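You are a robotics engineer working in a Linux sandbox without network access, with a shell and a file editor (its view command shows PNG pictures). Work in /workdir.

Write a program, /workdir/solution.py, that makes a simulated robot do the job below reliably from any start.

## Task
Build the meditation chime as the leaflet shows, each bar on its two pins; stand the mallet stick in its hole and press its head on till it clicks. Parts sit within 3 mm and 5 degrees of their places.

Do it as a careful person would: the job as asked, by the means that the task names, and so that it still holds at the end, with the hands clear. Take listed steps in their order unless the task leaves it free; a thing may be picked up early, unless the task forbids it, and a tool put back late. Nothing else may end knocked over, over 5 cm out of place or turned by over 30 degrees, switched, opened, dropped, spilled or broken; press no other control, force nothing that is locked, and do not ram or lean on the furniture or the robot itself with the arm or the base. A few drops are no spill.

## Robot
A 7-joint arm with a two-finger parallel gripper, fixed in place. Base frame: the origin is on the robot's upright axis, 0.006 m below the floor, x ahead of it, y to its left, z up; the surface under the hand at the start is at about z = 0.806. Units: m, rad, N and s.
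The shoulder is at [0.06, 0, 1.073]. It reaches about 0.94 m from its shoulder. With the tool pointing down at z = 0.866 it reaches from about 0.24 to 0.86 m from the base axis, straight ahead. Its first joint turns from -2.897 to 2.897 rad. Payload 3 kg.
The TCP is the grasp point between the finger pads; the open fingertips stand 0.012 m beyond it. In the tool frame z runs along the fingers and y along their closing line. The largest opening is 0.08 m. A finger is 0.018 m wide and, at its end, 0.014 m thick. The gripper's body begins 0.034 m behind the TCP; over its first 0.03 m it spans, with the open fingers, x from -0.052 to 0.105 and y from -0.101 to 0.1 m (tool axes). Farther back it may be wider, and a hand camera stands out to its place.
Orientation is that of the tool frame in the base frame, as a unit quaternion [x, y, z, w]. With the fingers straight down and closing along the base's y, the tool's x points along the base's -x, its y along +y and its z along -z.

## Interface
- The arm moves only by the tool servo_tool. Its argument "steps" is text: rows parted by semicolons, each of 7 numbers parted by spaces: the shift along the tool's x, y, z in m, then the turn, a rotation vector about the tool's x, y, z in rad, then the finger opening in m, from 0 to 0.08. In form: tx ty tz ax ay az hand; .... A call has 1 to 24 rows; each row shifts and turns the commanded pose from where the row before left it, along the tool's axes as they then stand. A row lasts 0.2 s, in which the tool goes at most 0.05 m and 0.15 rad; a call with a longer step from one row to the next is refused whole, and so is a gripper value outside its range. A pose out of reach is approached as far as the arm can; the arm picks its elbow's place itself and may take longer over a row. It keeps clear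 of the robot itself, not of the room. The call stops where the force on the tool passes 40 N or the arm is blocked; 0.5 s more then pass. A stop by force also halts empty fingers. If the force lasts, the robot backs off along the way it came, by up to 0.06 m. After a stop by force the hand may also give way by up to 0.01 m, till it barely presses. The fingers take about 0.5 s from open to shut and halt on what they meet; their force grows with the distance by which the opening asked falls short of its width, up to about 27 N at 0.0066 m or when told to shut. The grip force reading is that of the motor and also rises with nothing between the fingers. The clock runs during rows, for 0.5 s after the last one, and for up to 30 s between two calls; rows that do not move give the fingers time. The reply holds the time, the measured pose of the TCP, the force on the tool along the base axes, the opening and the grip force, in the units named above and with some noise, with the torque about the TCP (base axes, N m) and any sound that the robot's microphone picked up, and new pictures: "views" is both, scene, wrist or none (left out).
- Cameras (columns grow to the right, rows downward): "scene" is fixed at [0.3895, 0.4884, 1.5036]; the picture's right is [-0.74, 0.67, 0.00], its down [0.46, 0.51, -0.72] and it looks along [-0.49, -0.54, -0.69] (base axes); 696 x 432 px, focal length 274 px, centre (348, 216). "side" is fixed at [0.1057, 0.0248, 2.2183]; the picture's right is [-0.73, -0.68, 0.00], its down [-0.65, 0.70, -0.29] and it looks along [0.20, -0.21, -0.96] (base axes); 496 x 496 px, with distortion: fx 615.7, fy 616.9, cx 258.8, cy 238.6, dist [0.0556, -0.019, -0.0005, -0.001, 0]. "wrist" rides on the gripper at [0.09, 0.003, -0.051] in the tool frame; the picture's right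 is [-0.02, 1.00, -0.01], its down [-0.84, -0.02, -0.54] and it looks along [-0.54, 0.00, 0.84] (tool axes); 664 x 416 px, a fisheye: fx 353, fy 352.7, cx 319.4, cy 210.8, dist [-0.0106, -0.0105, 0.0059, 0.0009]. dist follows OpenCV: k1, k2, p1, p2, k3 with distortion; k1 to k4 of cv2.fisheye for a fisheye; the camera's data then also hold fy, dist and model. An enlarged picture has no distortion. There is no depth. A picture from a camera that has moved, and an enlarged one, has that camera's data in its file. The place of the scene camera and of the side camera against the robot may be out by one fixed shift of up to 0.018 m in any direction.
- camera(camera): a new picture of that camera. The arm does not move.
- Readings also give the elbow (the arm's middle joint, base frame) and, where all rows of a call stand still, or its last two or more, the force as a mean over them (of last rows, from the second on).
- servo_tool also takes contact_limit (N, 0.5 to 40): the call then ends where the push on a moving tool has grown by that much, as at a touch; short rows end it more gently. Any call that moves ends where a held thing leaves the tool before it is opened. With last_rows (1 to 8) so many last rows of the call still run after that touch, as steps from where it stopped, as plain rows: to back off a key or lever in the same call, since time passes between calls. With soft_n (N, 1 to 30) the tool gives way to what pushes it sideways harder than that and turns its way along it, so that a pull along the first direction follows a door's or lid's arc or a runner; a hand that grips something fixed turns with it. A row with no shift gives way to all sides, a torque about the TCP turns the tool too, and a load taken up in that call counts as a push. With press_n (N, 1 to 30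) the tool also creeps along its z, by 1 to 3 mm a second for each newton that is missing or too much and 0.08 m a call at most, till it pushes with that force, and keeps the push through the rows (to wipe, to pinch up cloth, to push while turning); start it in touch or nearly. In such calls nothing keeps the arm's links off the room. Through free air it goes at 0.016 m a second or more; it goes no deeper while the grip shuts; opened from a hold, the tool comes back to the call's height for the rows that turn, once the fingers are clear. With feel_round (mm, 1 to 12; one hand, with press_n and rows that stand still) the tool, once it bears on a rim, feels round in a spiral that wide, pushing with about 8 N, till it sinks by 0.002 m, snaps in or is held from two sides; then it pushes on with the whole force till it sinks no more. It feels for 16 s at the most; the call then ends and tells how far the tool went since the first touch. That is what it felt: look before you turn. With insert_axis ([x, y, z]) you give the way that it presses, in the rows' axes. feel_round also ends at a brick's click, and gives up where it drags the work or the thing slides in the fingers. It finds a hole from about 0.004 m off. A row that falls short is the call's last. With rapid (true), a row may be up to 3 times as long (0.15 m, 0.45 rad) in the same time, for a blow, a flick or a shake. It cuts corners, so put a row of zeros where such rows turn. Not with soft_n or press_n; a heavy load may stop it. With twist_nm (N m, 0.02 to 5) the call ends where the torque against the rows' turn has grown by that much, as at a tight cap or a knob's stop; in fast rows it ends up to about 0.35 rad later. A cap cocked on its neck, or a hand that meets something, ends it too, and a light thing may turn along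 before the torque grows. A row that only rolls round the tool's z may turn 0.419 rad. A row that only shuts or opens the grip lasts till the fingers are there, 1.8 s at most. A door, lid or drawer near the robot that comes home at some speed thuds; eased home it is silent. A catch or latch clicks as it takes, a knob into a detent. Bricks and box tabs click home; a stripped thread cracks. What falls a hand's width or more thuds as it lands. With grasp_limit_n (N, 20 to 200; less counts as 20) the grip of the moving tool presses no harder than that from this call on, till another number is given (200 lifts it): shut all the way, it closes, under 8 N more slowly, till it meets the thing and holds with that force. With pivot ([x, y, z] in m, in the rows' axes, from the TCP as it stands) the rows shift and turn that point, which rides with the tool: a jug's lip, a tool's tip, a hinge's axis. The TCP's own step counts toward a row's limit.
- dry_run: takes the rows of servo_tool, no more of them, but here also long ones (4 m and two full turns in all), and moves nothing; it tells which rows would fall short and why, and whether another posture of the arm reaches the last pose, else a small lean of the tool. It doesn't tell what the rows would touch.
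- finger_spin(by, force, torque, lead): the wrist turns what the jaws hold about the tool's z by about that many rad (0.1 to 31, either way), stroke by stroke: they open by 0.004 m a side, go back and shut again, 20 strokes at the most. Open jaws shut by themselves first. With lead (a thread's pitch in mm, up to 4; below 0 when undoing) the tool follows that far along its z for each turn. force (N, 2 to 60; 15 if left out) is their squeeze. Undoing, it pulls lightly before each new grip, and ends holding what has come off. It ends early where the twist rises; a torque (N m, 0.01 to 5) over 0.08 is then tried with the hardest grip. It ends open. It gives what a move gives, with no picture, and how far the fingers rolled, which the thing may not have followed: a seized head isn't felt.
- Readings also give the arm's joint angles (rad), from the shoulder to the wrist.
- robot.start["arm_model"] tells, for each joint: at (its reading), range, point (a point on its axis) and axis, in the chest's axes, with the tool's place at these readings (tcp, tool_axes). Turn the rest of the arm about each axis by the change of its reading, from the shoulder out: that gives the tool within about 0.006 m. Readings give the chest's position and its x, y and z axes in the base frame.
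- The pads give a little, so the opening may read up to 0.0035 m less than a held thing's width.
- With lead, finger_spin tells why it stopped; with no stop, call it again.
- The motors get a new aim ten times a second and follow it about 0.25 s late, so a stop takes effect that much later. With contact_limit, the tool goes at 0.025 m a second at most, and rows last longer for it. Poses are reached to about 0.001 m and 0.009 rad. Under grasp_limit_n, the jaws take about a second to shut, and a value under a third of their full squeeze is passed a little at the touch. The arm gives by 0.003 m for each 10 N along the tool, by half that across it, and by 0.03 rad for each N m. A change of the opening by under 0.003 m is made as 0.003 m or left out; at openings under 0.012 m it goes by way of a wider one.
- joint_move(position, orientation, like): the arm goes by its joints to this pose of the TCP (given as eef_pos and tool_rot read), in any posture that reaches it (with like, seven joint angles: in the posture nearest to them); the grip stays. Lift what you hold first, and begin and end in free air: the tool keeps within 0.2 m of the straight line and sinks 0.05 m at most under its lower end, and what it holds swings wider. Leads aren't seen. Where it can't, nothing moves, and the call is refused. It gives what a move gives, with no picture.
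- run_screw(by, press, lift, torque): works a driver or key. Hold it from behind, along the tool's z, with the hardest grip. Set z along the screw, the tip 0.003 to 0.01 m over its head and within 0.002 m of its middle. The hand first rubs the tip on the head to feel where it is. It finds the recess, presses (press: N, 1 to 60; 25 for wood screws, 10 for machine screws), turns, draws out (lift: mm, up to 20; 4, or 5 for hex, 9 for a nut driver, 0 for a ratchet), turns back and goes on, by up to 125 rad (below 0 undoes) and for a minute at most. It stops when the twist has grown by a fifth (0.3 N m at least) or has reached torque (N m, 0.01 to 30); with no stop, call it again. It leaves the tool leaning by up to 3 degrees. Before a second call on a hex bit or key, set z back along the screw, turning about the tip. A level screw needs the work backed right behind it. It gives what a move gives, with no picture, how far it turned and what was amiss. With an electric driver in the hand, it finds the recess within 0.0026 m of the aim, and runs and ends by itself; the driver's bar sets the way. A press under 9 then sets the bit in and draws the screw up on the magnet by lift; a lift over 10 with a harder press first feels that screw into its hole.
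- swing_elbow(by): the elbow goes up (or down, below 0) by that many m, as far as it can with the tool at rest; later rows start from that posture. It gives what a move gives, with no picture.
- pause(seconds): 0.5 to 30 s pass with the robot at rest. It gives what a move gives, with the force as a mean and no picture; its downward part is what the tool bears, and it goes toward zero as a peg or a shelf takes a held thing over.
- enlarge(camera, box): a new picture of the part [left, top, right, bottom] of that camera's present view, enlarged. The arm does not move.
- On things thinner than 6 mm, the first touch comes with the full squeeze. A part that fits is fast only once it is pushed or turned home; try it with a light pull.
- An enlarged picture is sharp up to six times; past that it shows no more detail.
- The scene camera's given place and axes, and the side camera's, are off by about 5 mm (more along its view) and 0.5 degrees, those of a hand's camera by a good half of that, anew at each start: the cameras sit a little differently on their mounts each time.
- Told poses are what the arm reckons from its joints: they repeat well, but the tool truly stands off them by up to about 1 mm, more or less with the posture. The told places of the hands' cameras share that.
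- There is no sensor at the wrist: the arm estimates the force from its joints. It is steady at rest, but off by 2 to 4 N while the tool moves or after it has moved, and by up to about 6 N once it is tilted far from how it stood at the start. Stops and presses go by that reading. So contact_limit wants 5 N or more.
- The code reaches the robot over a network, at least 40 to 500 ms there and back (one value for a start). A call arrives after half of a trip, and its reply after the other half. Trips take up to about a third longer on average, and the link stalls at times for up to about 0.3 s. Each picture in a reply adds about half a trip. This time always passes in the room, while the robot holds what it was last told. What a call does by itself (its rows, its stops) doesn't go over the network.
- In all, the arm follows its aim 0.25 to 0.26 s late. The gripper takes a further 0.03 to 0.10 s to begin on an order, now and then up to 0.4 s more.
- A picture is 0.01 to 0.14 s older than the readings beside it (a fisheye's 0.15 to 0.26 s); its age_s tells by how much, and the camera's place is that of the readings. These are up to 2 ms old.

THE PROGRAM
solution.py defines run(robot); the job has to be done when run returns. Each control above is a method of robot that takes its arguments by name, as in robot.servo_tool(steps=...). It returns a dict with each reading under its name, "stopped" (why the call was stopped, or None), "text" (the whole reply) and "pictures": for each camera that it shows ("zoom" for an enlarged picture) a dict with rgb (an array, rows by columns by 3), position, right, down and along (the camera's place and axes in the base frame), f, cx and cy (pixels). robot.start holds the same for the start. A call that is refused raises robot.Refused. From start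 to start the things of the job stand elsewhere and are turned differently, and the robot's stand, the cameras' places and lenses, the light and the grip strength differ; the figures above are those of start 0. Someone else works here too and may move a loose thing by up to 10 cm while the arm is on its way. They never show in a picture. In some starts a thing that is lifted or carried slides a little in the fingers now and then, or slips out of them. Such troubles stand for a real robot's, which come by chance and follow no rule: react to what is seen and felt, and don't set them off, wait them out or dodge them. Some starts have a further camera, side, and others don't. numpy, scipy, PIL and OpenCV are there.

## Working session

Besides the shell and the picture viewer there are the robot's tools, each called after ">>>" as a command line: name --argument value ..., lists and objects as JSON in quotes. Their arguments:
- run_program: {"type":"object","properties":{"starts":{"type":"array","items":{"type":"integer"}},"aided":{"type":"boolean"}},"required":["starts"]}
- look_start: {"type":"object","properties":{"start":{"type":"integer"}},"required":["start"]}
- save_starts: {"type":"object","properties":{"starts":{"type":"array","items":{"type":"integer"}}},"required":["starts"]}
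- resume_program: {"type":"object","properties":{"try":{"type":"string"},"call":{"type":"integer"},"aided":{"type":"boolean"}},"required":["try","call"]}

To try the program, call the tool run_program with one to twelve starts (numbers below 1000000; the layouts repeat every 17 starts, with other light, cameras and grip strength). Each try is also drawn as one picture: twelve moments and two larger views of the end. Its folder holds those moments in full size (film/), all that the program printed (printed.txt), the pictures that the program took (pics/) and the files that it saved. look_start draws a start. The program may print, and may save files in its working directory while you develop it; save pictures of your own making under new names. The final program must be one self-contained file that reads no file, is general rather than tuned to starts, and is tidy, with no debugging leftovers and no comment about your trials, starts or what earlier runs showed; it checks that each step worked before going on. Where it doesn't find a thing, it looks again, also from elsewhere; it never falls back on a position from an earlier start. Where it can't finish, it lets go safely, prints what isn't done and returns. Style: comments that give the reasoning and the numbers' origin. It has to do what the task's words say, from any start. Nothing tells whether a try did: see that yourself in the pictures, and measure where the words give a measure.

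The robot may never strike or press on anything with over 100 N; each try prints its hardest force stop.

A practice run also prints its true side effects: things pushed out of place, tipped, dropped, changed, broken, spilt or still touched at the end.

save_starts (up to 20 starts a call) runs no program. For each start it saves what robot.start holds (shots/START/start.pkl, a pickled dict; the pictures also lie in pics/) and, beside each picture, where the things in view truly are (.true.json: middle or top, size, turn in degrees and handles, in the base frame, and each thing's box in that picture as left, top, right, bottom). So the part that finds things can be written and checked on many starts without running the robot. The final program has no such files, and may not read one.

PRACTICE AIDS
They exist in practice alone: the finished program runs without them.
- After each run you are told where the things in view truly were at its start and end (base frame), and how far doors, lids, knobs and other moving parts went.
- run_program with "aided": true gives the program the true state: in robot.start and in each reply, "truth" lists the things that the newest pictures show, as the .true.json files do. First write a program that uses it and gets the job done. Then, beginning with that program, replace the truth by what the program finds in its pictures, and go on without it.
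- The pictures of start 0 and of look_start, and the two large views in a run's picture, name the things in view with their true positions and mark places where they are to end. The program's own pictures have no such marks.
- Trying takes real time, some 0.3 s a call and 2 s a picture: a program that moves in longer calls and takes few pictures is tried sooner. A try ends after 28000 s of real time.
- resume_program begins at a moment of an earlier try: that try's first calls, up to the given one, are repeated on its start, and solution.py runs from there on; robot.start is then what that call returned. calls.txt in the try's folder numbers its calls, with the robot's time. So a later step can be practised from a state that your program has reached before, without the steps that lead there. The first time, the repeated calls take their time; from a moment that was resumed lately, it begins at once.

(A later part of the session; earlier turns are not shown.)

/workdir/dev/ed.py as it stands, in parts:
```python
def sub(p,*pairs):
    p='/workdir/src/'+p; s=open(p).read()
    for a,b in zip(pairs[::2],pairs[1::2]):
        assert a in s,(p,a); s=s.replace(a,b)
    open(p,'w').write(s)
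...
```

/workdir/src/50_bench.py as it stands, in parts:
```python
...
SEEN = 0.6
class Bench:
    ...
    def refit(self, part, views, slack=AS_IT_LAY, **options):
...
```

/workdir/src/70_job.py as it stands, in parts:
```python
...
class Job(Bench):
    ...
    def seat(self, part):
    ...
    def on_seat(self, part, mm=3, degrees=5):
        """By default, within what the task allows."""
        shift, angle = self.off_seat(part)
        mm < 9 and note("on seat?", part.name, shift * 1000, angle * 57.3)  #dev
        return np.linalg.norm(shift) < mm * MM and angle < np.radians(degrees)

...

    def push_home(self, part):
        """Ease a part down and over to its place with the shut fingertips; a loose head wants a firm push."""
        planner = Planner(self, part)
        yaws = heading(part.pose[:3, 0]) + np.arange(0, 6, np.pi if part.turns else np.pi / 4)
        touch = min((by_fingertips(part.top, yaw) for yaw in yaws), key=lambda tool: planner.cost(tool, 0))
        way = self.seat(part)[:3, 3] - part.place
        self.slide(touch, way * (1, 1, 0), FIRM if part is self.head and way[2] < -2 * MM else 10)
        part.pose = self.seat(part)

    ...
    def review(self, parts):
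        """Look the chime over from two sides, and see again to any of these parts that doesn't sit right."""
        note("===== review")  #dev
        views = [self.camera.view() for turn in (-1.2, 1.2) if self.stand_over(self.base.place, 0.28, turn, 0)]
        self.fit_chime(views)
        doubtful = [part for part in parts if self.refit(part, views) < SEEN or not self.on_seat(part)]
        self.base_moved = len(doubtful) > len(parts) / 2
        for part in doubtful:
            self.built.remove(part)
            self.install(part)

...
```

```bash
cd /workdir && cat src/50_bench.py src/90_run.py
```

```text
# ---------------------------------------------------------------------------
# What lies where, and how the hand gets about without touching it
# ---------------------------------------------------------------------------

class Failure(Exception):
    """The job can't go on as it is."""


class Setback(Failure):
    """A step didn't work out, but may at another try."""


class Blocked(Setback):
    """The hand didn't get where it was going."""


# How far a pose may be off before a fit: three shifts in mm, three turns in mrad.
ON_THE_LEVEL = (5, 5, 1, 2, 2, 30)
AS_IT_LAY = (5, 5, 4, 20, 20, 50)
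ANYHOW = (15, 15, 15, 300, 300, 100)

# A right fit has 0.8 to 1 of its outline on edges, less in shade; a wrong one about 0.4.
SEEN = 0.6


class Bench:
    def __init__(self, robot):
        self.arm = Arm(robot)
        self.camera = Camera(self.arm)
        self.base = make_base()
        self.bridges = [make_bridge(), make_bridge()]
        self.bars = [make_bar(number, colour) for number, colour in enumerate(BAR_PAINTS)]
        self.stick, self.head = make_stick(), make_head()
        self.parts = [self.base, *self.bridges, *self.bars, self.stick, self.head]
        self.built = [self.base]
        self.held, self.in_hand = None, None            # the part in the fingers, and its pose there
        self.lost_at = collections.defaultdict(list)    # where parts went missing
        self.snags = []                                 # tool poses that turned out to be blocked
        self.bump_height = 0.0                          # the highest that the hand has met something unmapped
        self.mm = MM                                    # one model millimetre at this kit's size
        self.level = BENCH_GUESS
        self.clutter = np.zeros((0, 3))                 # points on tall things that aren't parts
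        self.boards = np.zeros((0, 3))                  # points on the boards and rails

    def others(self, *parts):
        return [part for part in self.parts if part.pose is not None and part not in parts]

    # -- getting about --

    def obstacles(self, *without):
        return np.vstack([self.clutter] + [part.skin() for part in self.others(*without)])

    def room(self, tools, points):
        """The least distance of the forearm, the hand and its load from the points and the bench, at these poses."""
        hand = make_hand(WIDE, np.eye(4))
        movers = [(hand, hand.pose)] + [(self.held, self.in_hand)] * (self.held is not None)
        placed = [(part, tool @ offset) for tool in tools for part, offset in movers]
        return min(*(part.distance(points, at).min(initial=1) for part, at in placed),
                   *(carry(at, part.corners)[:, 2].min() - self.level for part, at in placed),
                   *(self.arm.forearm_room(tool, points) for tool in tools))

    def snagged(self, tool):
        """How often a pose like this one, within some 2 cm and 0.3 rad, has been blocked."""
        return sum(np.exp(-np.sum((difference(snag, tool) * (50, 50, 50, 3, 3, 1)) ** 2)) for snag in self.snags)

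    def move(self, *targets, **options):
        """Move the arm and keep track of its load; False if it was stopped."""
        arrived = self.arm.move(*targets, **options)
        self.track_load()
        return arrived

    def track_load(self):
        if self.held:
            self.held.pose = self.arm.tool @ self.in_hand
            # The thinnest part is 8 mm thick, and the opening reads 3.5 mm short at most.
            if self.arm.gap < 3.5 * MM:
                lost, self.held = self.held, None
                self.lose(lost)
                raise Setback(f"the {lost.name} slipped out of the fingers")

    def travel(self, target):
        """Go up, across and down, no higher than it takes to clear everything by 15 mm."""
        self.arm.raise_elbow()
        self.arm.unwind()
        ends, points = (self.arm.aim, target), self.obstacles(self.held)
        for height in max(self.bump_height + 0.05, *(end[2, 3] for end in ends)) + np.arange(0, 0.25, 0.025):
            way = [self.arm.drawn_in(raised(end, height - end[2, 3])) for end in ends]
            if self.room(self.arm.between(*way, 0.02, 0.15), points) > 15 * MM:
                break
        note("travel at", (height - self.level) * 1000)  #dev
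        # A fast arm strikes hard, so the way down is felt from where there is less room than that,
        # and all the way with the head, under which the stick might hang.
        down = self.arm.between(way[1], target, 0.015, 0.15)
        roomy = itertools.takewhile(lambda tool: self.room([tool], points) > 15 * MM, down)
        clear = [] if self.held is self.head else list(roomy)
        arrived = self.move(*way, *clear[-1:])
        if not arrived and self.arm.reply["stopped"]:
            self.bump_height = max(self.bump_height, self.arm.tool[2, 3])
        if arrived and len(clear) < len(down):
            note("felt down", len(down) - len(clear))  #dev
            arrived = self.move(target, step=0.005, contact_limit=TOUCH)
        if not arrived:
            self.snags.append(target)
            raise Blocked("the arm was stopped on its way")
        self.arm.correct_aim()

    def stand_over(self, point, height, turn=0.0, pitch=0.25):
        """Aim the camera at a point, as nearly from the given side and slant as there is room."""
        points = self.obstacles(self.held)
        options = itertools.product((0, 0.06, 0.12), (turn, turn / 2, 0), (0, 0.15, 0.3, 0.45, 0.6))
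        tools = (self.camera.stance(point, height + higher, self.arm.bearing(point) + yaw, pitch - slant)
                 for higher, yaw, slant in options)
        free = (tool for tool in tools
                if self.arm.spare_reach(tool) > 0.02 and self.snagged(tool) < 0.1 and self.room([tool], points) > 20 * MM)
        for tool in itertools.islice(free, 2):
            with contextlib.suppress(Blocked):
                self.travel(tool)
                return True
        return False

    def three_views(self):
        """Views from here, from 5 cm aside and from 5 cm farther in or out."""
        polar = self.arm.to_polar(self.arm.aim)
        views = [self.camera.view()]
        for change in ((0, 0.05 / polar[0]), (np.copysign(0.05, 0.3 - polar[0]), 0)):
            place = self.arm.from_polar(polar + np.pad(change, (0, 5)))[:3, 3]
            self.move(pose(place, self.arm.aim[:3, :3]))
            views.append(self.camera.view())
        return views

    def views_round(self, part):
        """Close views from two sides, which fix its height and tilt as one can't; the head's socket wants three."""
        share = 1.0 if part.turns else 0.6 if part is self.head else 0.75
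        turns = (3.0, 0.9, -0.9, 0, 2.0) if part is self.head else (0.9, -0.9, 0, 2.0, 3.0)
        views = (self.camera.view(part.middle, share) for turn in turns
                 if self.stand_over(part.middle, 0.19, turn, -0.15) and self.in_sight(part))
        return list(itertools.islice(views, 2 + (part is self.head)))

    def in_sight(self, part):
        eye = (self.arm.tool @ self.camera.mount)[:3, 3]
        sight, clutter = unit(eye - part.middle), self.clutter - part.middle
        barring = (np.linalg.norm(np.cross(clutter, sight), axis=1) < 20 * MM) & (clutter @ sight > 0)
        return barring.sum() < 5 and not self.base.hides(part.middle[None], eye)[0]

    # -- the base, the kit's size and the camera's mount --

    def resize(self, factor):
        self.mm *= factor
        for part in self.parts:
            part.resize(self.mm / MM)

    def sight_base(self, view, middle, half):
        """Find the base in one view. A kit of another size looks nearer or farther there."""
        starts = [pose((found[:3, 3] - view.eye) * farther) @ found
                  for _, found in search(self.base, view, middle, half, cell=4 * MM)
                  for farther in (0, -0.04, 0.04, -0.08)]
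        if self.base.pose is None:
            self.base.pose = starts.pop(0)
        return fit([self.base], [view], (20, 20, 30, 15, 15, 60), reach=8, starts=starts)

    def find_base(self):
        """Look round from the start's height, which is clear of everything on the bench."""
        height = max(self.arm.tool[2, 3], self.level + 0.33)
        for bearing in (0.2, -0.5, 0.9, -1.2, 1.6, -1.9):
            self.travel(self.arm.from_polar(np.r_[0.38, bearing, height, -self.arm.mid_twist, 0, 0, 0]))
            middle = np.r_[self.arm.tool[:2, 3], self.level + BASE_HEIGHT * self.mm]
            for _, found in search(self.base, self.camera.wide_view(), middle, 0.55, cell=4 * MM, count=1):
                if self.stand_over(found[:3, 3], 0.36):
                    view = self.camera.view()
                    seen = self.sight_base(view, found[:3, 3], 0.3)
                    note("base", _, seen)  #dev
                    if seen > 0.7:
                        return view
                    self.base.pose = None
        raise Setback("the base wasn't found")

    def calibrate(self):
        """Find the base's pose, its size and the mount error that agree with views from all sides."""
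        sightings = [(self.find_base(), self.base.pose)]
        self.agree(sightings)
        # Only views that are aimed past the base tell a larger kit from a camera that sits farther forward.
        for turn, pitch, height, past in ((-1.6, -0.1, 0.24, 0), (-1.5, 0.45, 0.33, 0.11), (-0.5, 0.55, 0.3, 0),
                                          (0, 0.25, 0.33, 0.16), (0.3, -0.15, 0.23, 0), (1.5, 0.45, 0.3, 0),
                                          (1.6, 0.3, 0.33, 0.11), (3.0, 0.0, 0.25, 0)):
            known = self.base.pose
            if self.stand_over(known[:3, 3] + past * self.behind(), height, turn, pitch):
                view = self.camera.view()
                seen = self.sight_base(view, known[:3, 3], 0.26)
                note("calibration view", seen)  #dev
                if seen > 0.78:
                    sightings.append((view, self.base.pose))
            self.base.pose = known
            self.agree(sightings)
        if len(sightings) < 3:
            raise Setback("the base couldn't be measured")
        self.touch_base()

    def touch_base(self):
        """The views tell least how far up the fingers the camera sits; a touch on the base tells that."""
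        spot = carry(self.base.pose, (0, 40 * self.mm, 0))
        touch = backed(tool_pose(spot, self.arm.bearing(spot)), FINGERTIP)
        self.arm.opening = 0
        self.travel(raised(touch, 0.015))
        if not self.move(raised(touch, -6 * MM), step=CREEP, contact_limit=TOUCH):
            note("touch base", (self.arm.tool - touch)[:3, 3] * 1000, self.arm.force)  #dev
            self.arm.press(-UP, [(LIGHT, STRAIGHT)])
            error = np.clip(self.arm.tool[2, 3] - touch[2, 3], -3 * MM, 3 * MM)
            note("touch base", error * 1000, self.arm.force)  #dev
            camera = self.camera
            camera.mount_error = pose(-error * camera.mount[2, :3]) @ camera.mount_error
            self.base.pose, self.level = raised(self.base.pose, error), self.level + error
        self.move(raised(touch, 0.03))
        note("after press", difference(self.arm.aim, self.arm.tool) * 1000)  #dev
        self.arm.opening = WIDE

    def agree(self, sightings):
        start = levelled(self.base.pose, self.base.place[2])
        corners = self.base.solids[0][:4] * 0.8

        def misfit(x):
            base, size, mount_error = start @ pose(x[:3], (0, 0, x[3])), 1 + x[4], pose(x[5:8], x[8:])
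            # The mount is good to 3 mm and 5 mrad, the guessed height to 10 mm, a view to 0.3 mm.
            errors = [x[5:8] / (3 * MM), x[8:] / 0.005,
                      [(base[2, 3] - BASE_HEIGHT * self.mm * size - BENCH_GUESS) / (10 * MM)]]
            for view, seen_at in sightings:
                seen = carry(inverse(view.pose) @ seen_at, corners)
                reckoned = carry(inverse(view.told @ mount_error) @ base, corners * size)
                errors.append(np.cross(unit(seen), reckoned).ravel() / (0.3 * MM * size))
            return np.concatenate(errors)

        x = least_squares(misfit, np.zeros(11), x_scale=MM, loss="soft_l1", f_scale=2).x
        self.base.pose = start @ pose(x[:3], (0, 0, x[3]))
        self.camera.mount_error = pose(x[5:8], x[8:])
        self.resize(1 + x[4])
        # A sighting of the resized base lies as much farther along its line of sight.
        sightings[:] = [(view, pose((at[:3, 3] - view.eye) * x[4]) @ at) for view, at in sightings]
        self.level = self.base.place[2] - BASE_HEIGHT * self.mm
        note("agree", len(sightings), "size", self.mm * 1e6, "level", self.level * 1000, "mount", x[5:] * 1000, "base", self.base.place * 1000)  #dev

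    def fit_chime(self, views, **options):
        """Fit the base and all that is built on it. It starts level each time, so errors don't add up."""
        place_parts(self.built, levelled(self.base.pose, self.level + BASE_HEIGHT * self.mm))
        return fit(self.built, views, ON_THE_LEVEL, self.others(*self.built), **options)

    def seek_base(self):
        """Find the base again after it has been moved, with all that is built on it."""
        known = self.base.pose
        for turn in (0, 1.5, -1.5):
            if self.stand_over(known[:3, 3], 0.36, turn):
                view = self.camera.view()
                # Bars hide most of the base, but then tell its place themselves, but for a half turn.
                starts = [found @ spin @ inverse(landmark.pose) @ known for landmark in reversed(self.built[:5])
                          for _, found in search(landmark, view, landmark.place, 0.3, cell=3 * MM, count=2)
                          for spin in spins(2)]
                if self.fit_chime([view], reach=8, starts=starts) > 0.7:
                    return
                place_parts(self.built, known)
        raise Setback("the base wasn't found")

    # -- the loose parts --

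    def behind(self):
        """The direction across the base, away from the robot and the bench's front edge."""
        across = self.base.pose[:3, 1]
        return across * np.sign((self.base.place - self.arm.shoulder) @ across)

    def stations(self):
        """Places to look at: the parts are laid out up to 0.45 m beside the base and 0.3 m behind it."""
        return [carry(self.base.pose, (x, 0, -BASE_HEIGHT * self.mm)) + y * self.behind()
                for x, y in ((0.33, 0.0), (0.2, 0.17), (-0.05, 0.19), (-0.3, 0.2), (-0.33, -0.02))]

    def survey(self):
        self.calibrate()
        looks = [(station, self.three_views()) for station in self.stations() if self.stand_over(station, 0.36)]
        for part in (*self.bars, *self.bridges, self.stick, self.head):
            self.spot(part, looks)
        self.map_clutter(looks)
        self.map_boards(looks)

    def map_boards(self, looks):
        loads = self.others(self.base, self.stick, self.head)
        cloud = np.vstack([board_points(views[0], station + UP * BOARD_HEIGHT * self.mm, 0.28, self.base, loads)
                           for station, views in looks])
        # Set 3 mm low, the points don't count against fingertips that stop just over them.
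        self.boards = cloud[np.unique((cloud / (4 * MM)).round(), axis=0, return_index=True)[1]] - UP * 3 * MM

    def map_clutter(self, looks):
        clouds = [self.clutter]
        for station, (first, *partners) in looks:
            one, other = (stereo_points(first, partner, station, 0.32) for partner in partners)
            # Wood grain makes false points along one baseline, but not the same along both.
            if len(one) and len(other):
                clouds.append(one[cKDTree(other).query(one)[0] < 4 * MM])
        cloud = np.unique((np.vstack(clouds) / (4 * MM)).round(), axis=0) * 4 * MM
        cloud = cloud[cloud[:, 2] > self.level + 12 * MM]
        for part in self.others():
            cloud = cloud[part.distance(cloud) > 20 * MM]
        # A surface has some 25 points within 12 mm of each; stray points have few.
        cloud = cloud[cKDTree(cloud).query(cloud, 12)[0][:, -1] < 12 * MM]
        # Low points are told from the bench too poorly, but for those at the foot of something tall.
        self.clutter = cloud[cKDTree(cloud[cloud[:, 2] > self.level + 30 * MM]).query(cloud)[0] < 25 * MM]

    def rests(self, part, fallen):
        """The heights over the bench and the attitudes at which to search for a part's origin."""
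        floors = [RAIL_HEIGHT if part in self.bars else BOARD_HEIGHT if part in self.bridges else BOARD_HEIGHT / 2]
        attitudes = [np.eye(4)]
        if fallen:
            floors = [BOARD_HEIGHT / 2, RAIL_HEIGHT, BASE_HEIGHT, BASE_HEIGHT + BRIDGE_HEIGHT + BAR_THICKNESS]
            attitudes += [pose(turn=(np.pi / 2, 0, 0))] * (part is not self.head)
        return [(floor * self.mm - carry(lying, part.corners)[:, 2].min(), lying)
                for floor, lying in itertools.product(floors, attitudes)]

    def leanings(self, part):
        """Poses from which to fit a part that may lean on something."""
        if part is self.head or part is self.stick and part.pose[2, 2] > 0.9:
            return []
        length = np.eye(3)[part.extent.argmax()]
        across = unit(np.cross(part.pose[2, :3], length))
        return [part.turned(pitch * across) @ inverse(part.pose) @ part.turned(roll * length)
                for pitch in both_ways(0.22, 0.45) for roll in both_ways(*[0.5] * bool(part.turns))][1:]

    def lose(self, part):
        self.lost_at[part].append(part.middle)
        part.pose = None

    def seek(self, part):
        """Look for a lost part round where it was last, then all over the bench, then from other sides."""
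        self.arm.opening = WIDE
        last = (self.lost_at[part] or [self.base.place])[-1]
        places = sorted((last, self.base.place, *self.stations()), key=lambda place: np.linalg.norm(place - last))
        for turn, place in itertools.product((0, 1.6, -1.6), places):
            station = np.r_[place[:2], self.level]
            if not self.stand_over(station, 0.3, turn):
                continue
            views = self.three_views()
            # Whatever moved this part may have moved its neighbours.
            moved = [other for other in self.others(*self.built) if np.linalg.norm(other.middle - station) < 0.15
                     and support([other], views, self.others(other), if_hidden=1.0) < 0.4]
            for other in moved:
                self.lose(other)
            for sought in (*moved, part):
                if sought is self.stick or not self.spot(sought, [(station, views)], least=1.25):
                    self.spot(sought, [(station, views)], fallen=True)
            if part.pose is not None:
                return self.map_clutter([(station, views)])
        raise Failure(f"the {part.name} wasn't found")

    def matches(self, part, looks, fallen):
        for station, views in looks:
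            if part is self.stick:
                found = [search_stick(views, station + UP * 6 * MM, 0.24, self.mm, upright) for upright in {True, not fallen}]
            else:
                found = [search(part, views[0], station + UP * height, 0.28, lying, count=3 if part.turns else 8)
                         for height, lying in self.rests(part, fallen)]
            yield from ((score, at, views) for score, at in itertools.chain(*found))

    def spot(self, part, looks, fallen=False, least=1.0):
        """Set the part's pose to its best match in the looks; False if none is good enough.

        Support and half the score add up to 1.1 to 1.4 for the right thing, to 0.9 for look-alikes.
        """
        others, best = self.others(part), None
        matches = [match for match in self.matches(part, looks, fallen)
                   if all(other.distance(carry(match[1], [part.centre]))[0] > 0 for other in others)]
        for score, part.pose, views in sorted(matches, key=lambda match: -match[0])[:8 if fallen else 5]:
            if fallen:
                seen = self.refit(part, views, ANYHOW, reach=8, starts=self.leanings(part))
            else:
                seen = self.refit(part, views, np.multiply(AS_IT_LAY, 2))
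            note("   ", part.name, score, seen, carry(inverse(self.base.pose), part.middle) * 1000, part.pose[2, :3] * 10)  #dev
            # A match counts for less each time that a closer look doesn't bear it out.
            seen -= 0.1 * sum(np.linalg.norm(place - part.middle) < 15 * MM for place in self.lost_at[part][1:])
            if seen + score / 2 > least:
                least, best = seen + score / 2, part.pose
                if seen > 0.95:
                    break
        part.pose = best
        note("spotted", part.name, least, best is not None and truth_error(part))  #dev
        return best is not None

    def can_be(self, part):
        """A part fits its picture in the leaflet, or the edges of other parts, only if it is sunk into something."""
        core = (part.skin() + part.middle) / 2
        sunk = (np.mean(other.distance(core) < 0) > 0.2 for other in self.others(part, self.stick))
        return part.bottom > self.level - 6 * MM and not any(sunk)

    def refit(self, part, views, slack=AS_IT_LAY, **options):
        before = part.pose  #dev
        if part is self.head:
            slack = (*slack[:3], 0.1, 0.1, 0.1)    # a ball's outline doesn't show its turns
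        seen = fit([part], views, slack, self.others(part), possible=self.can_be, **options)
        note("refit", part.name, seen, difference(before, part.pose) * 1000, truth_error(part))  #dev
        return seen


def run(robot):
    job = Job(robot)
    try:
        job.build()
        print("The chime is built, and the mallet stands in its hole with its head on.")
    except (Failure, robot.Refused) as failure:
        missing = [part.name for part in job.parts if part not in job.built]
        print(f"Stopped: {failure}. Not in place: {', '.join(missing) or 'nothing, but the last check is missing'}.")
    finally:
        job.withdraw()
```

```bash
cd /workdir && cat src/00_head.py src/20_view.py; cat dev/rv.py; cat dev/cal.py | head -40
```

```text
"""Build the meditation chime: two bridges, eight bars, the mallet stick and its head.

Everything is measured with the hand camera. Each part is a small model of convex
solids. It is found by its outline on the bench and then fitted to the edges in the
pictures: where it lies, once more in the fingers, and again on its seat. Views of the
base from several sides first give the kit's size and the error of the camera's mount.
"""
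import collections
import contextlib
import copy
import functools
import heapq
import itertools

import cv2
import numpy as np
from scipy import fft
from scipy.optimize import least_squares
from scipy.spatial import ConvexHull, cKDTree
from scipy.spatial.transform import Rotation

MM = 0.001
UP = np.array([0.0, 0.0, 1.0])
STRAIGHT = (0, 0, 0)    # no lean

# From the robot's description.
WIDE = 0.08            # largest opening
MAX_ROWS = 24          # rows in one servo_tool call
FINGERTIP = 0.012      # fingertips beyond the TCP
TOUCH = 8              # N that count as a touch; the force reading errs by up to 4 N
LIGHT = 5              # N, the lightest push that this reading can keep up
FIRM = 36              # N for a push fit of 25 N, with friction and the reading's error
CREEP = 0.0015         # m a row toward a touch; at twice that, hard things already meet with 40 N
BENCH_GUESS = 0.80     # only where the first search looks; the true height is measured


# ---------------------------------------------------------------------------
# Measuring in the hand camera's pictures
# ---------------------------------------------------------------------------

GAMMA = 2.2     # of the pictures' brightness scale
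BLACK = 25      # added to a brightness, it keeps the grain in dark areas from counting as edges


def told_pose(picture):
    axes = np.column_stack([picture["right"], picture["down"], picture["along"]])
    return pose(picture["position"], Rotation.from_matrix(axes).as_matrix())


def lookup(image, pixels):
    return cv2.remap(image, np.float32(pixels), None, cv2.INTER_LINEAR, borderMode=cv2.BORDER_REPLICATE)


def square_grid(frame, half, cell):
    steps = np.arange(-half, half, cell)
    return carry(frame, np.stack([*np.meshgrid(steps, steps), np.zeros((len(steps),) * 2)], axis=-1))


class View:
    """An enlarged picture (it has no distortion), with the hand as it then stood."""

    def __init__(self, picture, mount_error, hand):
        self.rgb = np.ascontiguousarray(picture["rgb"], np.uint8)
        self.light = np.float32(self.rgb) ** GAMMA
        self.f = picture["f"]
        self.centre = np.array([picture["cx"], picture["cy"]]) - 0.5
        self.told = told_pose(picture)
        self.pose = self.told @ mount_error
        self.hand = hand

    @property
    def eye(self):
        return self.pose[:3, 3]

    def project(self, points):
        local = (points - self.eye) @ self.pose[:3, :3]
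        return local[..., :2] / np.maximum(local[..., 2:], MM) * self.f + self.centre

    def free(self):
        """The pixels that are inside the picture and beside the hand, by 15 mrad or more."""
        free = np.zeros(self.rgb.shape[:2], np.uint8)
        free[5:-5, 5:-5] = 1
        for solid in self.hand.solids[:5]:
            hull = cv2.convexHull(np.int32(self.project(carry(self.hand.pose, solid))))
            cv2.fillConvexPoly(free, hull, 0)
            cv2.polylines(free, [hull], True, 0, int(0.03 * self.f))
        return free > 0

    def shows(self, points):
        pixels = np.clip(np.int32(self.project(points)), 0, np.array(self.free.shape[::-1]) - 1)
        return self.free[pixels[..., 1], pixels[..., 0]]

    def on_plane(self, frame, half, cell):
        """The picture laid onto a square in a frame's xy plane, and where it is valid."""
        points = square_grid(frame, half, cell)
        cell_pixels = cell * self.f / np.linalg.norm(frame[:3, 3] - self.eye)
        smooth = cv2.GaussianBlur(self.rgb, (0, 0), max(0.4 * cell_pixels, 0.3))
        return lookup(smooth, self.project(points)), self.shows(points), points


def nearest_edges(view, points, tangents, reach, tint):
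    """For each outline point, the likeliest edge across the outline within about `reach`.

    Gives the direction across, the edge's offset along it, a weight from 0 to 1 and
    the length that a pixel covers there.
    """
    across = unit(np.cross(tangents, points - view.eye))
    along = np.cross(unit(points - view.eye), across)
    pixels = view.project(points)
    per_across, per_along = ((view.project(points + 1e-4 * way) - pixels) / 1e-4 for way in (across, along))
    pixel = 1 / np.linalg.norm(per_across, axis=1)
    reach = np.maximum(reach, 1.2 * pixel)[:, None]
    step = np.maximum(reach / 3, pixel[:, None])
    ticks = np.arange(-10, 11)
    line = pixels[:, None] + (per_across * step)[:, None] * ticks[:, None]
    light = np.mean([lookup(view.light, line + (per_along * step * k)[:, None]) for k in (-1, -0.5, 0, 0.5, 1)], axis=0)
    # Blur spreads the light evenly, so an edge is where the light changes fastest.
    # Its contrast, a difference of logarithms, is alike in light and shade.
    slope, contrast = (np.linalg.norm((profile[:, 2:] - profile[:, :-2]) @ tint, axis=2) for profile in (
        light / (light.mean(axis=1, keepdims=True) + BLACK ** GAMMA), np.log(light ** (1 / GAMMA) + BLACK)))
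    before, here, after, contrast = slope[:, :-2], slope[:, 1:-1], slope[:, 2:], contrast[:, 1:-1]
    vertex = np.clip(0.5 * (before - after) / np.minimum(before - 2 * here + after, -1e-9), -1, 1)
    offsets = (ticks[2:-2] + vertex) * step
    # Wood grain has contrasts of about 0.1, the parts' outlines of 0.3 and more.
    strength = (here > before) * (here >= after) * contrast ** 2 / (contrast ** 2 + 0.15 ** 2)
    likelihood = strength * np.exp(-0.5 * (offsets / reach) ** 2)
    best = np.arange(len(points)), likelihood.argmax(axis=1)
    return across, offsets[best], likelihood[best] ** 2 / (likelihood.sum(axis=1) + 0.01), pixel


def visible_outline(parts, view, others):
    """The parts' outline where the view can see it, in the first part's frame."""
    outlines = [part.outline(view.eye) for part in parts]
    points, tangents = (np.vstack([outline[k] for outline in outlines]) for k in (0, 1))
    shapes = np.concatenate([outline[2] + 100 * k for k, outline in enumerate(outlines)])
    local = carry(inverse(parts[0].pose), points)
    seen = view.shows(points) & (local[:, 2] > parts[0].hem)
    for part in (*parts, *others):
        seen[seen] = ~part.hides(points[seen], view.eye)
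    return local[seen], tangents[seen] @ parts[0].pose[:3, :3], shapes[seen]


def place_parts(parts, new_pose):
    """Put the first part at a pose and take the others along."""
    for part in parts[1:]:
        offset = difference(parts[0].pose, part.pose)
        part.pose = new_pose @ pose(offset[:3], offset[3:])
    parts[0].pose = new_pose


def support(parts, views, others=(), if_hidden=0.0):
    """How much of the outline lies on edges, from 0 to 1; holes and pins count like bodies."""
    shares = []
    for view in views:
        points, tangents, shapes = visible_outline(parts, view, others)
        if len(points) >= 10:
            frame, reach = parts[0].pose, (0.4 if view is views[-1] else 0.8) * MM
            weight = nearest_edges(view, carry(frame, points), tangents @ frame[:3, :3].T, reach, parts[0].tint)[2]
            shares += [(np.mean(weight[shapes == s] > 0.25), min(np.sum(shapes == s), 40))
                       for s in np.unique(shapes)]
    return float(np.average([s[0] for s in shares], weights=[s[1] for s in shares])) if shares else if_hidden


def draw_to_edges(parts, views, slack, others, reaches):
    """Move the parts, as one body, onto the edges found within ever smaller reaches (mm)."""
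    start = parts[0].pose
    # The seventh unknown is how much thinner or fatter blur and shading make a thing look.
    stiffness = 1 / (np.r_[slack, 0.2] * MM) ** 2
    for reach in np.array(reaches) * MM:
        outlines = [(view, *visible_outline(parts, view, others)[:2]) for view in views]
        frame = parts[0].pose
        for _ in range(4):
            matrix, vector = np.diag(stiffness), stiffness * np.r_[difference(frame, start), 0]
            for view, points, tangents in outlines:
                if len(points) < 10:
                    continue
                across, offset, weight, pixel = nearest_edges(
                    view, carry(frame, points), tangents @ frame[:3, :3].T, reach, parts[0].tint)
                # A round thing's outline is too short to tell its distance.
                sight = unit(points * parts[0].core - carry(inverse(frame), view.eye))
                across = np.cross(np.cross(sight, across @ frame[:3, :3]), sight)
                slopes = np.column_stack([across, np.cross(points, across), np.ones(len(points))])
                # Neighbouring points err together: a view counts as 60 free measurements.
                weight = weight * min(1, 60 / len(points)) / ((reach / 3) ** 2 + (pixel / 3) ** 2)
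                grip, pull = slopes.T @ (slopes * weight[:, None]), slopes.T @ (weight * offset)
                # The arm's reckoning shifts by some 0.4 mm between postures. The hand is where
                # the last view was taken, so the others may give by that much.
                give = grip[:, :3] @ np.linalg.inv(grip[:3, :3] + np.eye(3) / (0.4 * MM) ** 2) * (view is not views[-1])
                matrix += grip - give @ grip[:3]
                vector += pull - give @ pull[:3]
            change = np.linalg.solve(matrix, vector)
            frame = frame @ pose(change[:3], change[3:6])
        place_parts(parts, frame)


def fit(parts, views, slack, others=(), reach=3, starts=(), possible=lambda part: True):
    """Fit the parts to the views, from their pose and then from the other starts; gives the support.

    `slack` is how far the first part may be expected to shift (mm) and turn (mrad) along its
    own axes, `reach` how far its outline may be off (mm). A wide reach can catch an edge of
    the background, so a narrow one is tried first.
    """
    wide = [step for step in (8, 5, 3, 1.5, 0.7, 0.35) if step <= reach]
    best, best_pose = 0.0, parts[0].pose
    trials = [(best_pose, wide[-2:], 0.97)] + [(start, wide, 0.9) for start in (best_pose, *starts)]
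    for start, reaches, enough in trials:
        place_parts(parts, start)
        draw_to_edges(parts, views, slack, others, reaches)
        seen = support(parts, views, others)
        if seen > best + 0.025 and possible(parts[0]):
            best, best_pose = seen, parts[0].pose
        if best > enough:
            break
    place_parts(parts, best_pose)
    return best


def paint_likeness(rgb, paint):
    hue, saturation, value = cv2.split(cv2.cvtColor(np.float32(rgb / 255), cv2.COLOR_RGB2HSV))
    if paint == "white":
        return np.clip((0.4 - saturation) / 0.15, 0, 1) * np.clip((value / np.median(value) - 0.7) / 0.2, 0, 1)
    centre, play, least = paint
    off = np.degrees(wrap(np.radians(hue - centre)))
    return np.exp(-(off / play) ** 4) * np.clip((saturation - least) / 0.2 + 0.5, 0, 1)


def edge_field(rgb, tint=np.eye(3)):
    """Edge directions, squared as complex numbers so that it doesn't matter which side is darker."""
    log = np.log(np.float32(rgb) + BLACK) @ tint
    slope = (cv2.Sobel(log, -1, 1, 0) + 1j * cv2.Sobel(log, -1, 0, 1)) / 4
    return (slope ** 2).sum(axis=2) / ((abs(slope) ** 2).sum(axis=2) + 0.2 ** 2)


def peaks(score, places, count):
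    """Indices of the best scores that are at least 14 mm apart."""
    for _ in range(count):
        best = np.unravel_index(score.argmax(), score.shape)
        yield best
        score = np.where(np.linalg.norm(places - places[best], axis=-1) < 14 * MM, -1, score)


def search(part, view, middle, half, lying=np.eye(4), cell=2 * MM, count=3):
    """The likeliest (score, pose) of a part whose origin is about level with `middle`.

    The outline from above is matched, in every turn, against the picture laid onto that level.
    """
    rgb, valid, places = view.on_plane(pose(middle), half, cell)
    edges = valid * edge_field(rgb, part.tint)
    paint = valid * paint_likeness(rgb, part.paint) if part.paint else None
    if part.paint and paint.sum() * cell ** 2 < (12 * MM) ** 2:
        return []

    model = copy.copy(part)
    model.pose = lying
    points, tangents, _ = model.outline(10 * UP)
    seen = ~model.hides(points, 10 * UP)
    points, normals = points[seen] @ (1, 1j, 0) / cell, unit(tangents[seen, :2]) @ (1j, -1)
    weights = np.ones(len(points))
    if lying[2, 2] < 0.9 and not part.paint:
        # On its side, a bridge differs from any long edge only by the edges across it: at its pins, but not beside them.
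        across, aside = normals.real ** 2 > 0.5, PITCH * MM / 4 / cell
        points = np.r_[points, points[across] - aside, points[across] + aside]
        normals = np.r_[normals, normals[across], normals[across]]
        weights = np.r_[1 + 2 * across, np.full(2 * across.sum(), -1.5)] * len(points) / np.sum(1 + 2 * across)

    size = fft.next_fast_len(len(rgb) + int(abs(points).max()))

    def spectrum(at, values):
        stencil = np.zeros((size, size), np.complex64)
        np.add.at(stencil, (np.int32(at.imag.round()) % size, np.int32(at.real.round()) % size), values)
        return fft.fft2(stencil).conj() / len(at)

    edges = fft.fft2(np.complex64(edges), (size, size))
    paint = fft.fft2(np.complex64(paint), (size, size)) if part.paint else None
    turns = part.turns if lying[2, 2] > 0.9 else 1
    angles = np.arange(0, 2 * np.pi / turns, 1.6 / abs(points).max()) if turns else [0.0]
    score, turn = np.full(valid.shape, -1.0), np.zeros(valid.shape)
    for angle in angles:
        spin = np.exp(1j * angle)
        match = edges * spectrum(points * spin, (normals * spin) ** 2 * weights)
        if part.paint:
            # The paint has to fill the outline, and to end soon outside it.
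            inner = np.r_[points * 0.85, points * 0.4]
            outer = points * (1 + 4 / abs(points.real).max()) + 1j * points.imag * 0.8 * (turns > 0)
            match = match / 2 + paint * (spectrum(inner * spin, 1) - spectrum(outer * spin, 0.7)) / 2
        match = fft.ifft2(match).real[:len(rgb), :len(rgb)]
        turn[match > score] = angle
        score = np.maximum(score, match)
    return [(score[best], pose(places[best], (0, 0, turn[best])) @ lying) for best in peaks(score, places, count)]


def stick_likeness(views, joints, ways, shaft, mm):
    """How well the views show the sleeve ending at the joints, and that many mm of shaft along the ways.

    A rail has two such sides, and a board's border such a change from black to wood; only the stick has both.
    """
    # The rest of the sleeve may be hidden in the holder.
    marks = np.arange(-31.5, shaft, 9)
    total, count = 0, 0
    for view in views:
        smooth = cv2.GaussianBlur(view.rgb, (0, 0), 1)
        # Wood lies on wood and black on dark, so faint edges have to count.
        edges = edge_field(smooth, 3 * np.eye(3))
        edges, shade = np.float32(np.dstack([edges.real, edges.imag])), np.log(np.float32(smooth.max(axis=2)) + BLACK)
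        across = unit(np.cross(ways, joints - view.eye))
        normal = -(unit(view.project(joints + ways * MM) - view.project(joints)) @ (1, -1j)) ** 2
        samples = []
        for mark in marks:
            axis, radius = joints + ways * mark * mm, (SLEEVE_RADIUS if mark < 0 else SHAFT_RADIUS) * mm
            sides = [(lookup(edges, view.project(axis + side * across)) @ (1, 1j) * normal).real
                     for side in (-radius, radius)]
            samples.append((np.minimum(*sides).clip(0), lookup(shade, view.project(axis)), view.shows(axis)))
        sides, shades, shown = map(np.array, zip(*samples))
        wood, black = shown & (marks > 0)[:, None, None], shown & (marks < 0)[:, None, None]
        outline = np.sqrt(np.prod([sides.sum(0, where=part) / part.sum(0).clip(4) for part in (wood, black)], axis=0))
        step = shades.min(0, where=wood, initial=9) - shades.max(0, where=black, initial=0)
        two_toned = step.clip(0) / (shades.max(0, where=shown, initial=0) - shades.min(0) + 0.15).clip(0.15)
        total, count = total + 2.5 * outline * two_toned * shown.mean(0), count + shown.mean(0)
    return total / np.maximum(count, len(views) / 2)


def search_stick(views, middle, half, mm, upright):
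    """The likeliest (score, pose) of the stick, standing on or lying over the level of `middle`.

    Standing or leaning, it has no fixed outline from above, so it is looked up in the pictures themselves.
    """
    shaft = STICK_LENGTH - SLEEVE_LENGTH

    def best_of(joints, ways, views, length):
        joints, ways = np.broadcast_arrays(joints, unit(ways))
        lowest = joints[..., 2] + np.minimum(ways[..., 2] * shaft, -ways[..., 2] * SLEEVE_LENGTH) * mm
        score = stick_likeness(views, joints, ways, length, mm) * (lowest > middle[2] - 12 * MM)
        rows = np.argsort(-score.max(axis=1))[:60, None]
        return (values[rows, score.argmax(axis=1)[rows]] for values in (score, joints, ways))

    if upright:
        joints = square_grid(pose(middle + UP * SLEEVE_LENGTH * mm), half, 2 * MM)
        score, joints, ways = best_of(joints, UP, views, shaft)
    else:
        # It is first tried level, from the sharpest changes in one view; then swung aside, then along the sight.
        rgb, valid, places = views[0].on_plane(pose(middle), half, 2 * MM)
        change = valid * cv2.morphologyEx(np.log(np.float32(rgb[..., 0]) + BLACK), cv2.MORPH_GRADIENT, np.ones((3, 3)))
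        ways = Rotation.from_rotvec(np.outer(np.arange(63) * 0.1, UP)).apply((1, 0, 0))
        _, joints, ways = best_of(places[change > np.percentile(change, 88)][:, None], ways, views[:1], 35)
        sight = unit(views[0].eye - joints)
        aside = unit(np.cross(sight, ways))
        shifts, leans = np.mgrid[-1.4:1.4:5j, -0.085:0.085:15j].reshape(2, -1, 1)
        _, joints, ways = best_of(joints + shifts * MM * aside, ways + leans * aside, views[:1], 60)
        sight = unit(views[0].eye - joints)
        shifts, leans = np.mgrid[-15:120:28j, -1.1:1.1:33j].reshape(2, -1, 1)
        score, joints, ways = best_of(joints + shifts * MM * sight, ways + np.tan(leans) * sight, views, shaft)
    # The more poses are tried, the better the best look-alike.
    least = 0.45 if upright else 0.8
    return [(score[best] / least / 2, pointing(joints[best] + ways[best] * shaft * mm, ways[best]))
            for best in peaks(score, joints, 3) if score[best] > least]


def socket_way(head, views, others, mm):
    """The likeliest way for the head's flat to face, and the evidence for it.

    That is the share of the outline that the flat cuts off, summed over the views, and a
    third more for a full view of the dark socket. Neither shows while it rests on the flat.
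    """
    ways = unit(np.random.default_rng(0).normal(size=(4000, 3)))
    step, skin, evidence = 0.25, head.skin(), np.zeros(len(ways))
    radii = np.arange(0, HEAD_RADIUS + 2, step)[:, None]
    for view in views:
        def shade(points):
            return np.log(np.float32(lookup(view.rgb, view.project(head.place + points * mm))) + BLACK)

        if not view.shows(skin).all() or any(other.hides(skin, view.eye).any() for other in others):
            continue
        sight = unit(head.place - view.eye)
        spokes = carry(pointing((0, 0, 0), -sight), ring(0, 0, 0, 1, count=72))
        contrast = np.sum(((shade(spokes[:, None] * (radii + 0.5)) - shade(spokes[:, None] * (radii - 0.5))) @ head.tint) ** 2, axis=2)
        edges = cv2.dilate(contrast / (contrast + 0.2 ** 2), np.ones((1, 5)))
        # Along each spoke, the outline lies where a ray leaves the ball just as it passes the flat's plane.
        outward, slant = ways @ spokes.T, ways @ sight[:, None]
        cut = np.arccos(np.minimum(1, HEAD_FLAT / HEAD_RADIUS / np.hypot(outward, slant))) - np.arctan2(abs(slant), outward)
        outline = np.int32(np.round(HEAD_RADIUS * np.cos(cut.clip(0)) / step))
        evidence += np.mean(edges[np.arange(72), outline] - edges[:, round(HEAD_RADIUS / step)], axis=1)
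        across = unit(np.cross(ways, sight))[:, None] * np.array([-1.8, 1.8, -0.5, 0, 0.5])[:, None]
        red = shade(ways[:, None] * HEAD_FLAT + across * SOCKET_RADIUS)[..., 0]
        darkness = np.clip(red[:, :2].min(axis=1) - red[:, 2:].max(axis=1), 0, 0.4) - 0.1
        evidence += darkness * (-slant[:, 0]).clip(0)
    note("socket", evidence.max() * 100, np.degrees(np.arccos(-ways[evidence.argmax()][2])))  #dev
    return ways[evidence.argmax()], evidence.max()


def stereo_points(first, second, middle, half):
    """Points on whatever stands on the bench, from two views side by side.

    Laid onto the bench's plane, the two pictures differ only by a shift along their
    baseline, which grows with a thing's height.
    """
    cell = 1.25 * MM
    frame = pose(middle, (0, 0, heading(second.eye - first.eye)))
    (left, left_valid, places), (right, right_valid, _) = (v.on_plane(frame, half, cell) for v in (first, second))
    right = np.uint8(np.clip(right * (left[left_valid].mean(0) / right[right_valid].mean(0)), 0, 255))
    matcher = cv2.StereoSGBM_create(-4, 80, 5, P1=300, P2=2400, disp12MaxDiff=1, uniquenessRatio=12,
                                    speckleWindowSize=400, speckleRange=1, mode=cv2.STEREO_SGBM_MODE_HH)
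    pad = ((0, 0), (80, 4), (0, 0))
    shift = matcher.compute(np.pad(left, pad), np.pad(right, pad))[:, 80:-4] / 16
    rows, columns = np.indices(shift.shape)
    left_valid, right_valid = (cv2.erode(np.uint8(v), np.ones((7, 7))) > 0 for v in (left_valid, right_valid))
    good = left_valid & right_valid[rows, np.clip(columns - np.int32(shift), 0, len(left) - 1)] & (shift > 0)
    good[1::2] = good[:, 1::2] = False
    share = shift[good] * cell / (shift[good] * cell + np.linalg.norm(second.eye - first.eye))
    return places[good] + (first.eye - places[good]) * share[:, None]


def board_points(view, middle, half, base, loads):
    """Points on the felt boards, level with `middle`, that the loads lie on, and on their rails."""
    def grown(mask, cells):
        change = cv2.dilate if cells > 0 else cv2.erode
        return change(np.uint8(mask), np.ones((2 * abs(cells) + 1,) * 2)) > 0

    rgb, valid, places = view.on_plane(pose(middle), half, 2 * MM)
    behind = [part.hides(places.reshape(-1, 3), view.eye).reshape(valid.shape) for part in (base, *loads)]
    covered, bare = np.any(behind, axis=0) & ~behind[0], valid & ~np.any(behind, axis=0)
    # Grey felt has about a quarter of the bench's warmth, wood in shadow over a half.
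    warmth = rgb @ (2.0, 0, -1)
    dark = warmth < 0.42 * np.percentile(warmth[valid], 80)
    felt = grown(grown(bare & dark, -2), 2)
    # The loads join up the patches of felt that they and the rails divide.
    patches = cv2.connectedComponents(np.uint8(felt | grown(covered, 2)))[1]
    boards = np.zeros(valid.shape, np.uint8)
    for patch in np.intersect1d(patches[covered], patches[felt]):
        cv2.fillConvexPoly(boards, cv2.convexHull(cv2.findNonZero(np.uint8(felt & (patches == patch)))), 1)
    rails = places[grown(boards, -3) & grown(bare & ~dark, -1)]
    rails += (view.eye - rails) * (RAIL_HEIGHT - BOARD_HEIGHT) * MM / (view.eye - middle)[2]
    # A wooden rim, one cell wide, runs round the felt.
    return np.vstack([places[grown(boards, 1)], rails])


exec(open('/workdir/dev/q.py').read())
import sys,re
for run in sys.argv[1:]:
    j,view=quick(run); n=int(re.search(r'p(\d+) \S+ ===== review',open(f'runs/{run}/log.txt').read())[1])
    seat_all(j,[*j.bridges,*j.bars,j.stick,j.head]); V=[view(n+1),view(n+2)]; print(run,round(j.fit_chime(V),2))
    for name,off in (('ok',pose()),('up4',pose(UP*.004)),('end',pose(UP*.004,(0,.12,0))),('side4',pose((0,.004,0))),('along5',pose((.005,0,0)))):
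        out=[]
        for b in j.bars:
            b.pose=j.seat(b)@off; out.append(round(100*j.refit(b,V,(.7,.7,.3,3,3,10),reach=1.5))); b.pose=j.seat(b)
        print('  ',name,*out)
import json,glob,re,sys,numpy as np
np.set_printoptions(precision=1,suppress=True,linewidth=200)
def true_base(s):
    for f in glob.glob(f'/workdir/shots/{s}/pics/*.true.json'):
        d=json.load(open(f)); d=d if isinstance(d,list) else next(v for v in d.values() if isinstance(v,list))
        for t in d:
            if t['name']=='chime base': return t
if __name__=='__main__':
  for r in sorted(glob.glob('runs/03[06]_*')):
    s=r.split('start')[1]; t=true_base(s); L=open(r+'/log.txt').read()
    m=re.findall(r'agree (\d) size (\S+) level (\S+) mount \[(.*?)\] base \[(.*?)\]',L)[-1]; e=float(re.findall(r'touch base (-?\d\S*) ',L)[0])
    b=np.array(m[4].split(),float); seen=re.findall(r'calibration view 0?(\S+)',L)
    print(s,m[0],'dlen',round(float(m[1])*.329-t['size'][0]*1000,1),'dxy',b[:2]-np.array(t['centre'][:2])*1000,'dtop',round(b[2]-t['foot_top_z'][1]*1000,1),'touch',e,'mount',m[3],min(seen))
```

```bash
cd /workdir && python3 - <<'E'
import sys; sys.path.insert(0,'dev')
from ed import *
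sub('70_job.py','''        doubtful = [part for part in parts if self.refit(part, views) < SEEN or not self.on_seat(part)]
''','''        doubtful = [part for part in parts if not self.looks_right(part, views)]
''','''    def push_home(self, part):
''','''    def looks_right(self, part, views):
        """From afar, a bar's free fit errs too much. Tied to its seat, it fits by 0.9, or by 0.8 at most if 4 mm off."""
        if part in self.bars:
            part.pose = self.seat(part)
            return self.refit(part, views, ON_ITS_PINS, reach=1.5) > 0.87
        return self.refit(part, views) > SEEN and self.on_seat(part)

    def push_home(self, part):
''')
sub('50_bench.py','''ON_THE_LEVEL = (5''','''ON_ITS_PINS = (0.7, 0.7, 0.3, 3, 3, 10)
ON_THE_LEVEL = (5''')
E
./build.sh; ./P 036_start209 88 100 | cut -c1-170 | head -70
```

```text
2115 solution.py
p88 refit white bar 0.68 [-3.3 -20.3 -15.8 218.9 10.2 -39.1] 
p88     white bar 0.36 0.68 [-203.3 284.7 -32.4] [-0.1 2.2 9.8]
p88 refit white bar 0.27 [12.2 -2.6 -9.0 97.2 -0.7 -47.9] 
p88     white bar 0.35 0.27 [-218.4 291.6 -25.7] [-0.0 1.0 10.0]
p88 refit white bar 0.62 [-4.8 -2.3 9.5 35.6 46.4 -2.9] 
p88     white bar 0.35 0.62 [-383.0 18.3 -7.5] [-0.5 0.4 10.0]
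p88 spotted white bar 1.25 False
p88 refit white bar 0.76 [-5.2 -0.0 1.2 -147.7 13.1 3.5] 
p88     white bar 0.76 0.76 [-385.3 13.0 7.7] [0.0 9.9 1.5]
p88 refit white bar 0.88 [1.8 -5.6 0.4 9.9 14.5 14.6] 
p88     white bar 0.75 0.88 [-389.3 16.0 -16.4] [0.1 10.0 -0.1]
p88 refit white bar 0.78 [16.2 32.3 -3.6 -150.6 13.0 0.6] 
p88     white bar 0.74 0.78 [-385.3 13.0 7.7] [-0.0 9.9 1.5]
p88 refit white bar 0.94 [2.9 18.8 -3.4 5.2 15.3 7.9] 
p88     white bar 0.73 0.94 [-382.6 8.6 -5.2] [0.1 10.0 -0.1]
p88 refit white bar 0.88 [-2.4 8.1 1.0 106.0 -24.8 169.9] 
p88     white bar 0.72 0.88 [-380.3 3.5 -2.4] [1.7 9.8 -1.1]
p88 refit white bar 0.86 [-15.9 -34.0 5.7 -94.6 18.5 66.7] 
p88     white bar 0.70 0.86 [-382.0 6.9 -0.1] [0.7 9.9 0.9]
p88 refit white bar 0.89 [-25.2 18.9 1.9 112.2 -27.0 209.4] 
p88     white bar 0.68 0.89 [-388.0 14.8 -4.7] [2.1 9.7 -1.1]
p88 refit white bar 0.87 [6.2 -10.4 -0.8 111.9 -24.0 161.1] 
p88     white bar 0.68 0.87 [-379.5 2.5 -1.5] [1.6 9.8 -1.1]
p88 spotted white bar 1.31 
p88 travel at 225.81
p89 travel at 184.55
p90 refit white bar 0.99 [-5.4 -7.7 0.2 -7.4 -2.8 -6.8] 
p90 plan 1.94 1.71 [0.0 14.7 -4.0] [-0.0 -57.3 -0.0] -49.37 21.99
p90 travel at 184.55
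p91 refit white bar 0.97 [0.0 -0.6 0.3 -0.3 0.2 -0.2] 
p91 plan 1.71 1.71 [0.0 14.7 -4.0] [-0.0 -57.3 -0.0] -49.39 21.99
p91 travel at 140.00
p92 refit white bar 0.99 [-0.3 1.5 -0.0 -1.4 0.4 0.3] 
p92 at grasp [0.2 -0.5 -0.0 1.2 -0.9 0.5] [2.0 -1.0 2.5] 22.40
p92 gripped 7.30 7.99 32.10 [2.0 -1.1 2.8]
p92 place cost inf
p92 lay down -15.81 [-0.0 9.6 3.0]
p92 travel at 100.90
p92 travel at 323.42
p93 travel at 323.42
p94 travel at 170.38
p95 refit white bar 0.92 [0.5 -3.9 2.8 284.8 0.8 -2.3] 
p95 plan 9.09 1.71 [-0.0 14.7 -4.0] [0.0 -57.3 -0.0] -140.43 21.99
p95 travel at 170.38
p96 refit white bar 0.94 [0.1 0.1 0.2 16.4 0.3 -0.8] 
p96 plan 11.69 1.71 [-0.0 14.7 -4.0] [0.0 -57.3 -0.0] -140.42 21.99
p96 travel at 131.80
p97 refit white bar 0.94 [0.1 0.4 -0.1 3.3 -0.3 0.6] 
p97 at grasp [0.0 0.1 -0.5 -0.0 -4.6 -0.9] [1.3 -0.4 2.8] 22.40
p97 gripped 7.30 7.99 32.30 [1.6 -0.4 2.9]
p97 place cost inf
p97 lay down -16.05 [0.0 9.6 3.0]
p97 travel at 66.62
p97 travel at 323.00
p98 travel at 323.00
p98 off aim [0.7 1.2 -1.2 1.2 -0.2 0.4]
p99 travel at 170.62
p100 refit white bar 0.91 [0.4 -3.7 2.3 288.1 -0.5 -3.6] 
p100 plan 8.96 1.71 [-0.0 14.7 -4.0] [0.0 -57.3 -0.0] -140.35 21.99
p100 travel at 170.62
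```

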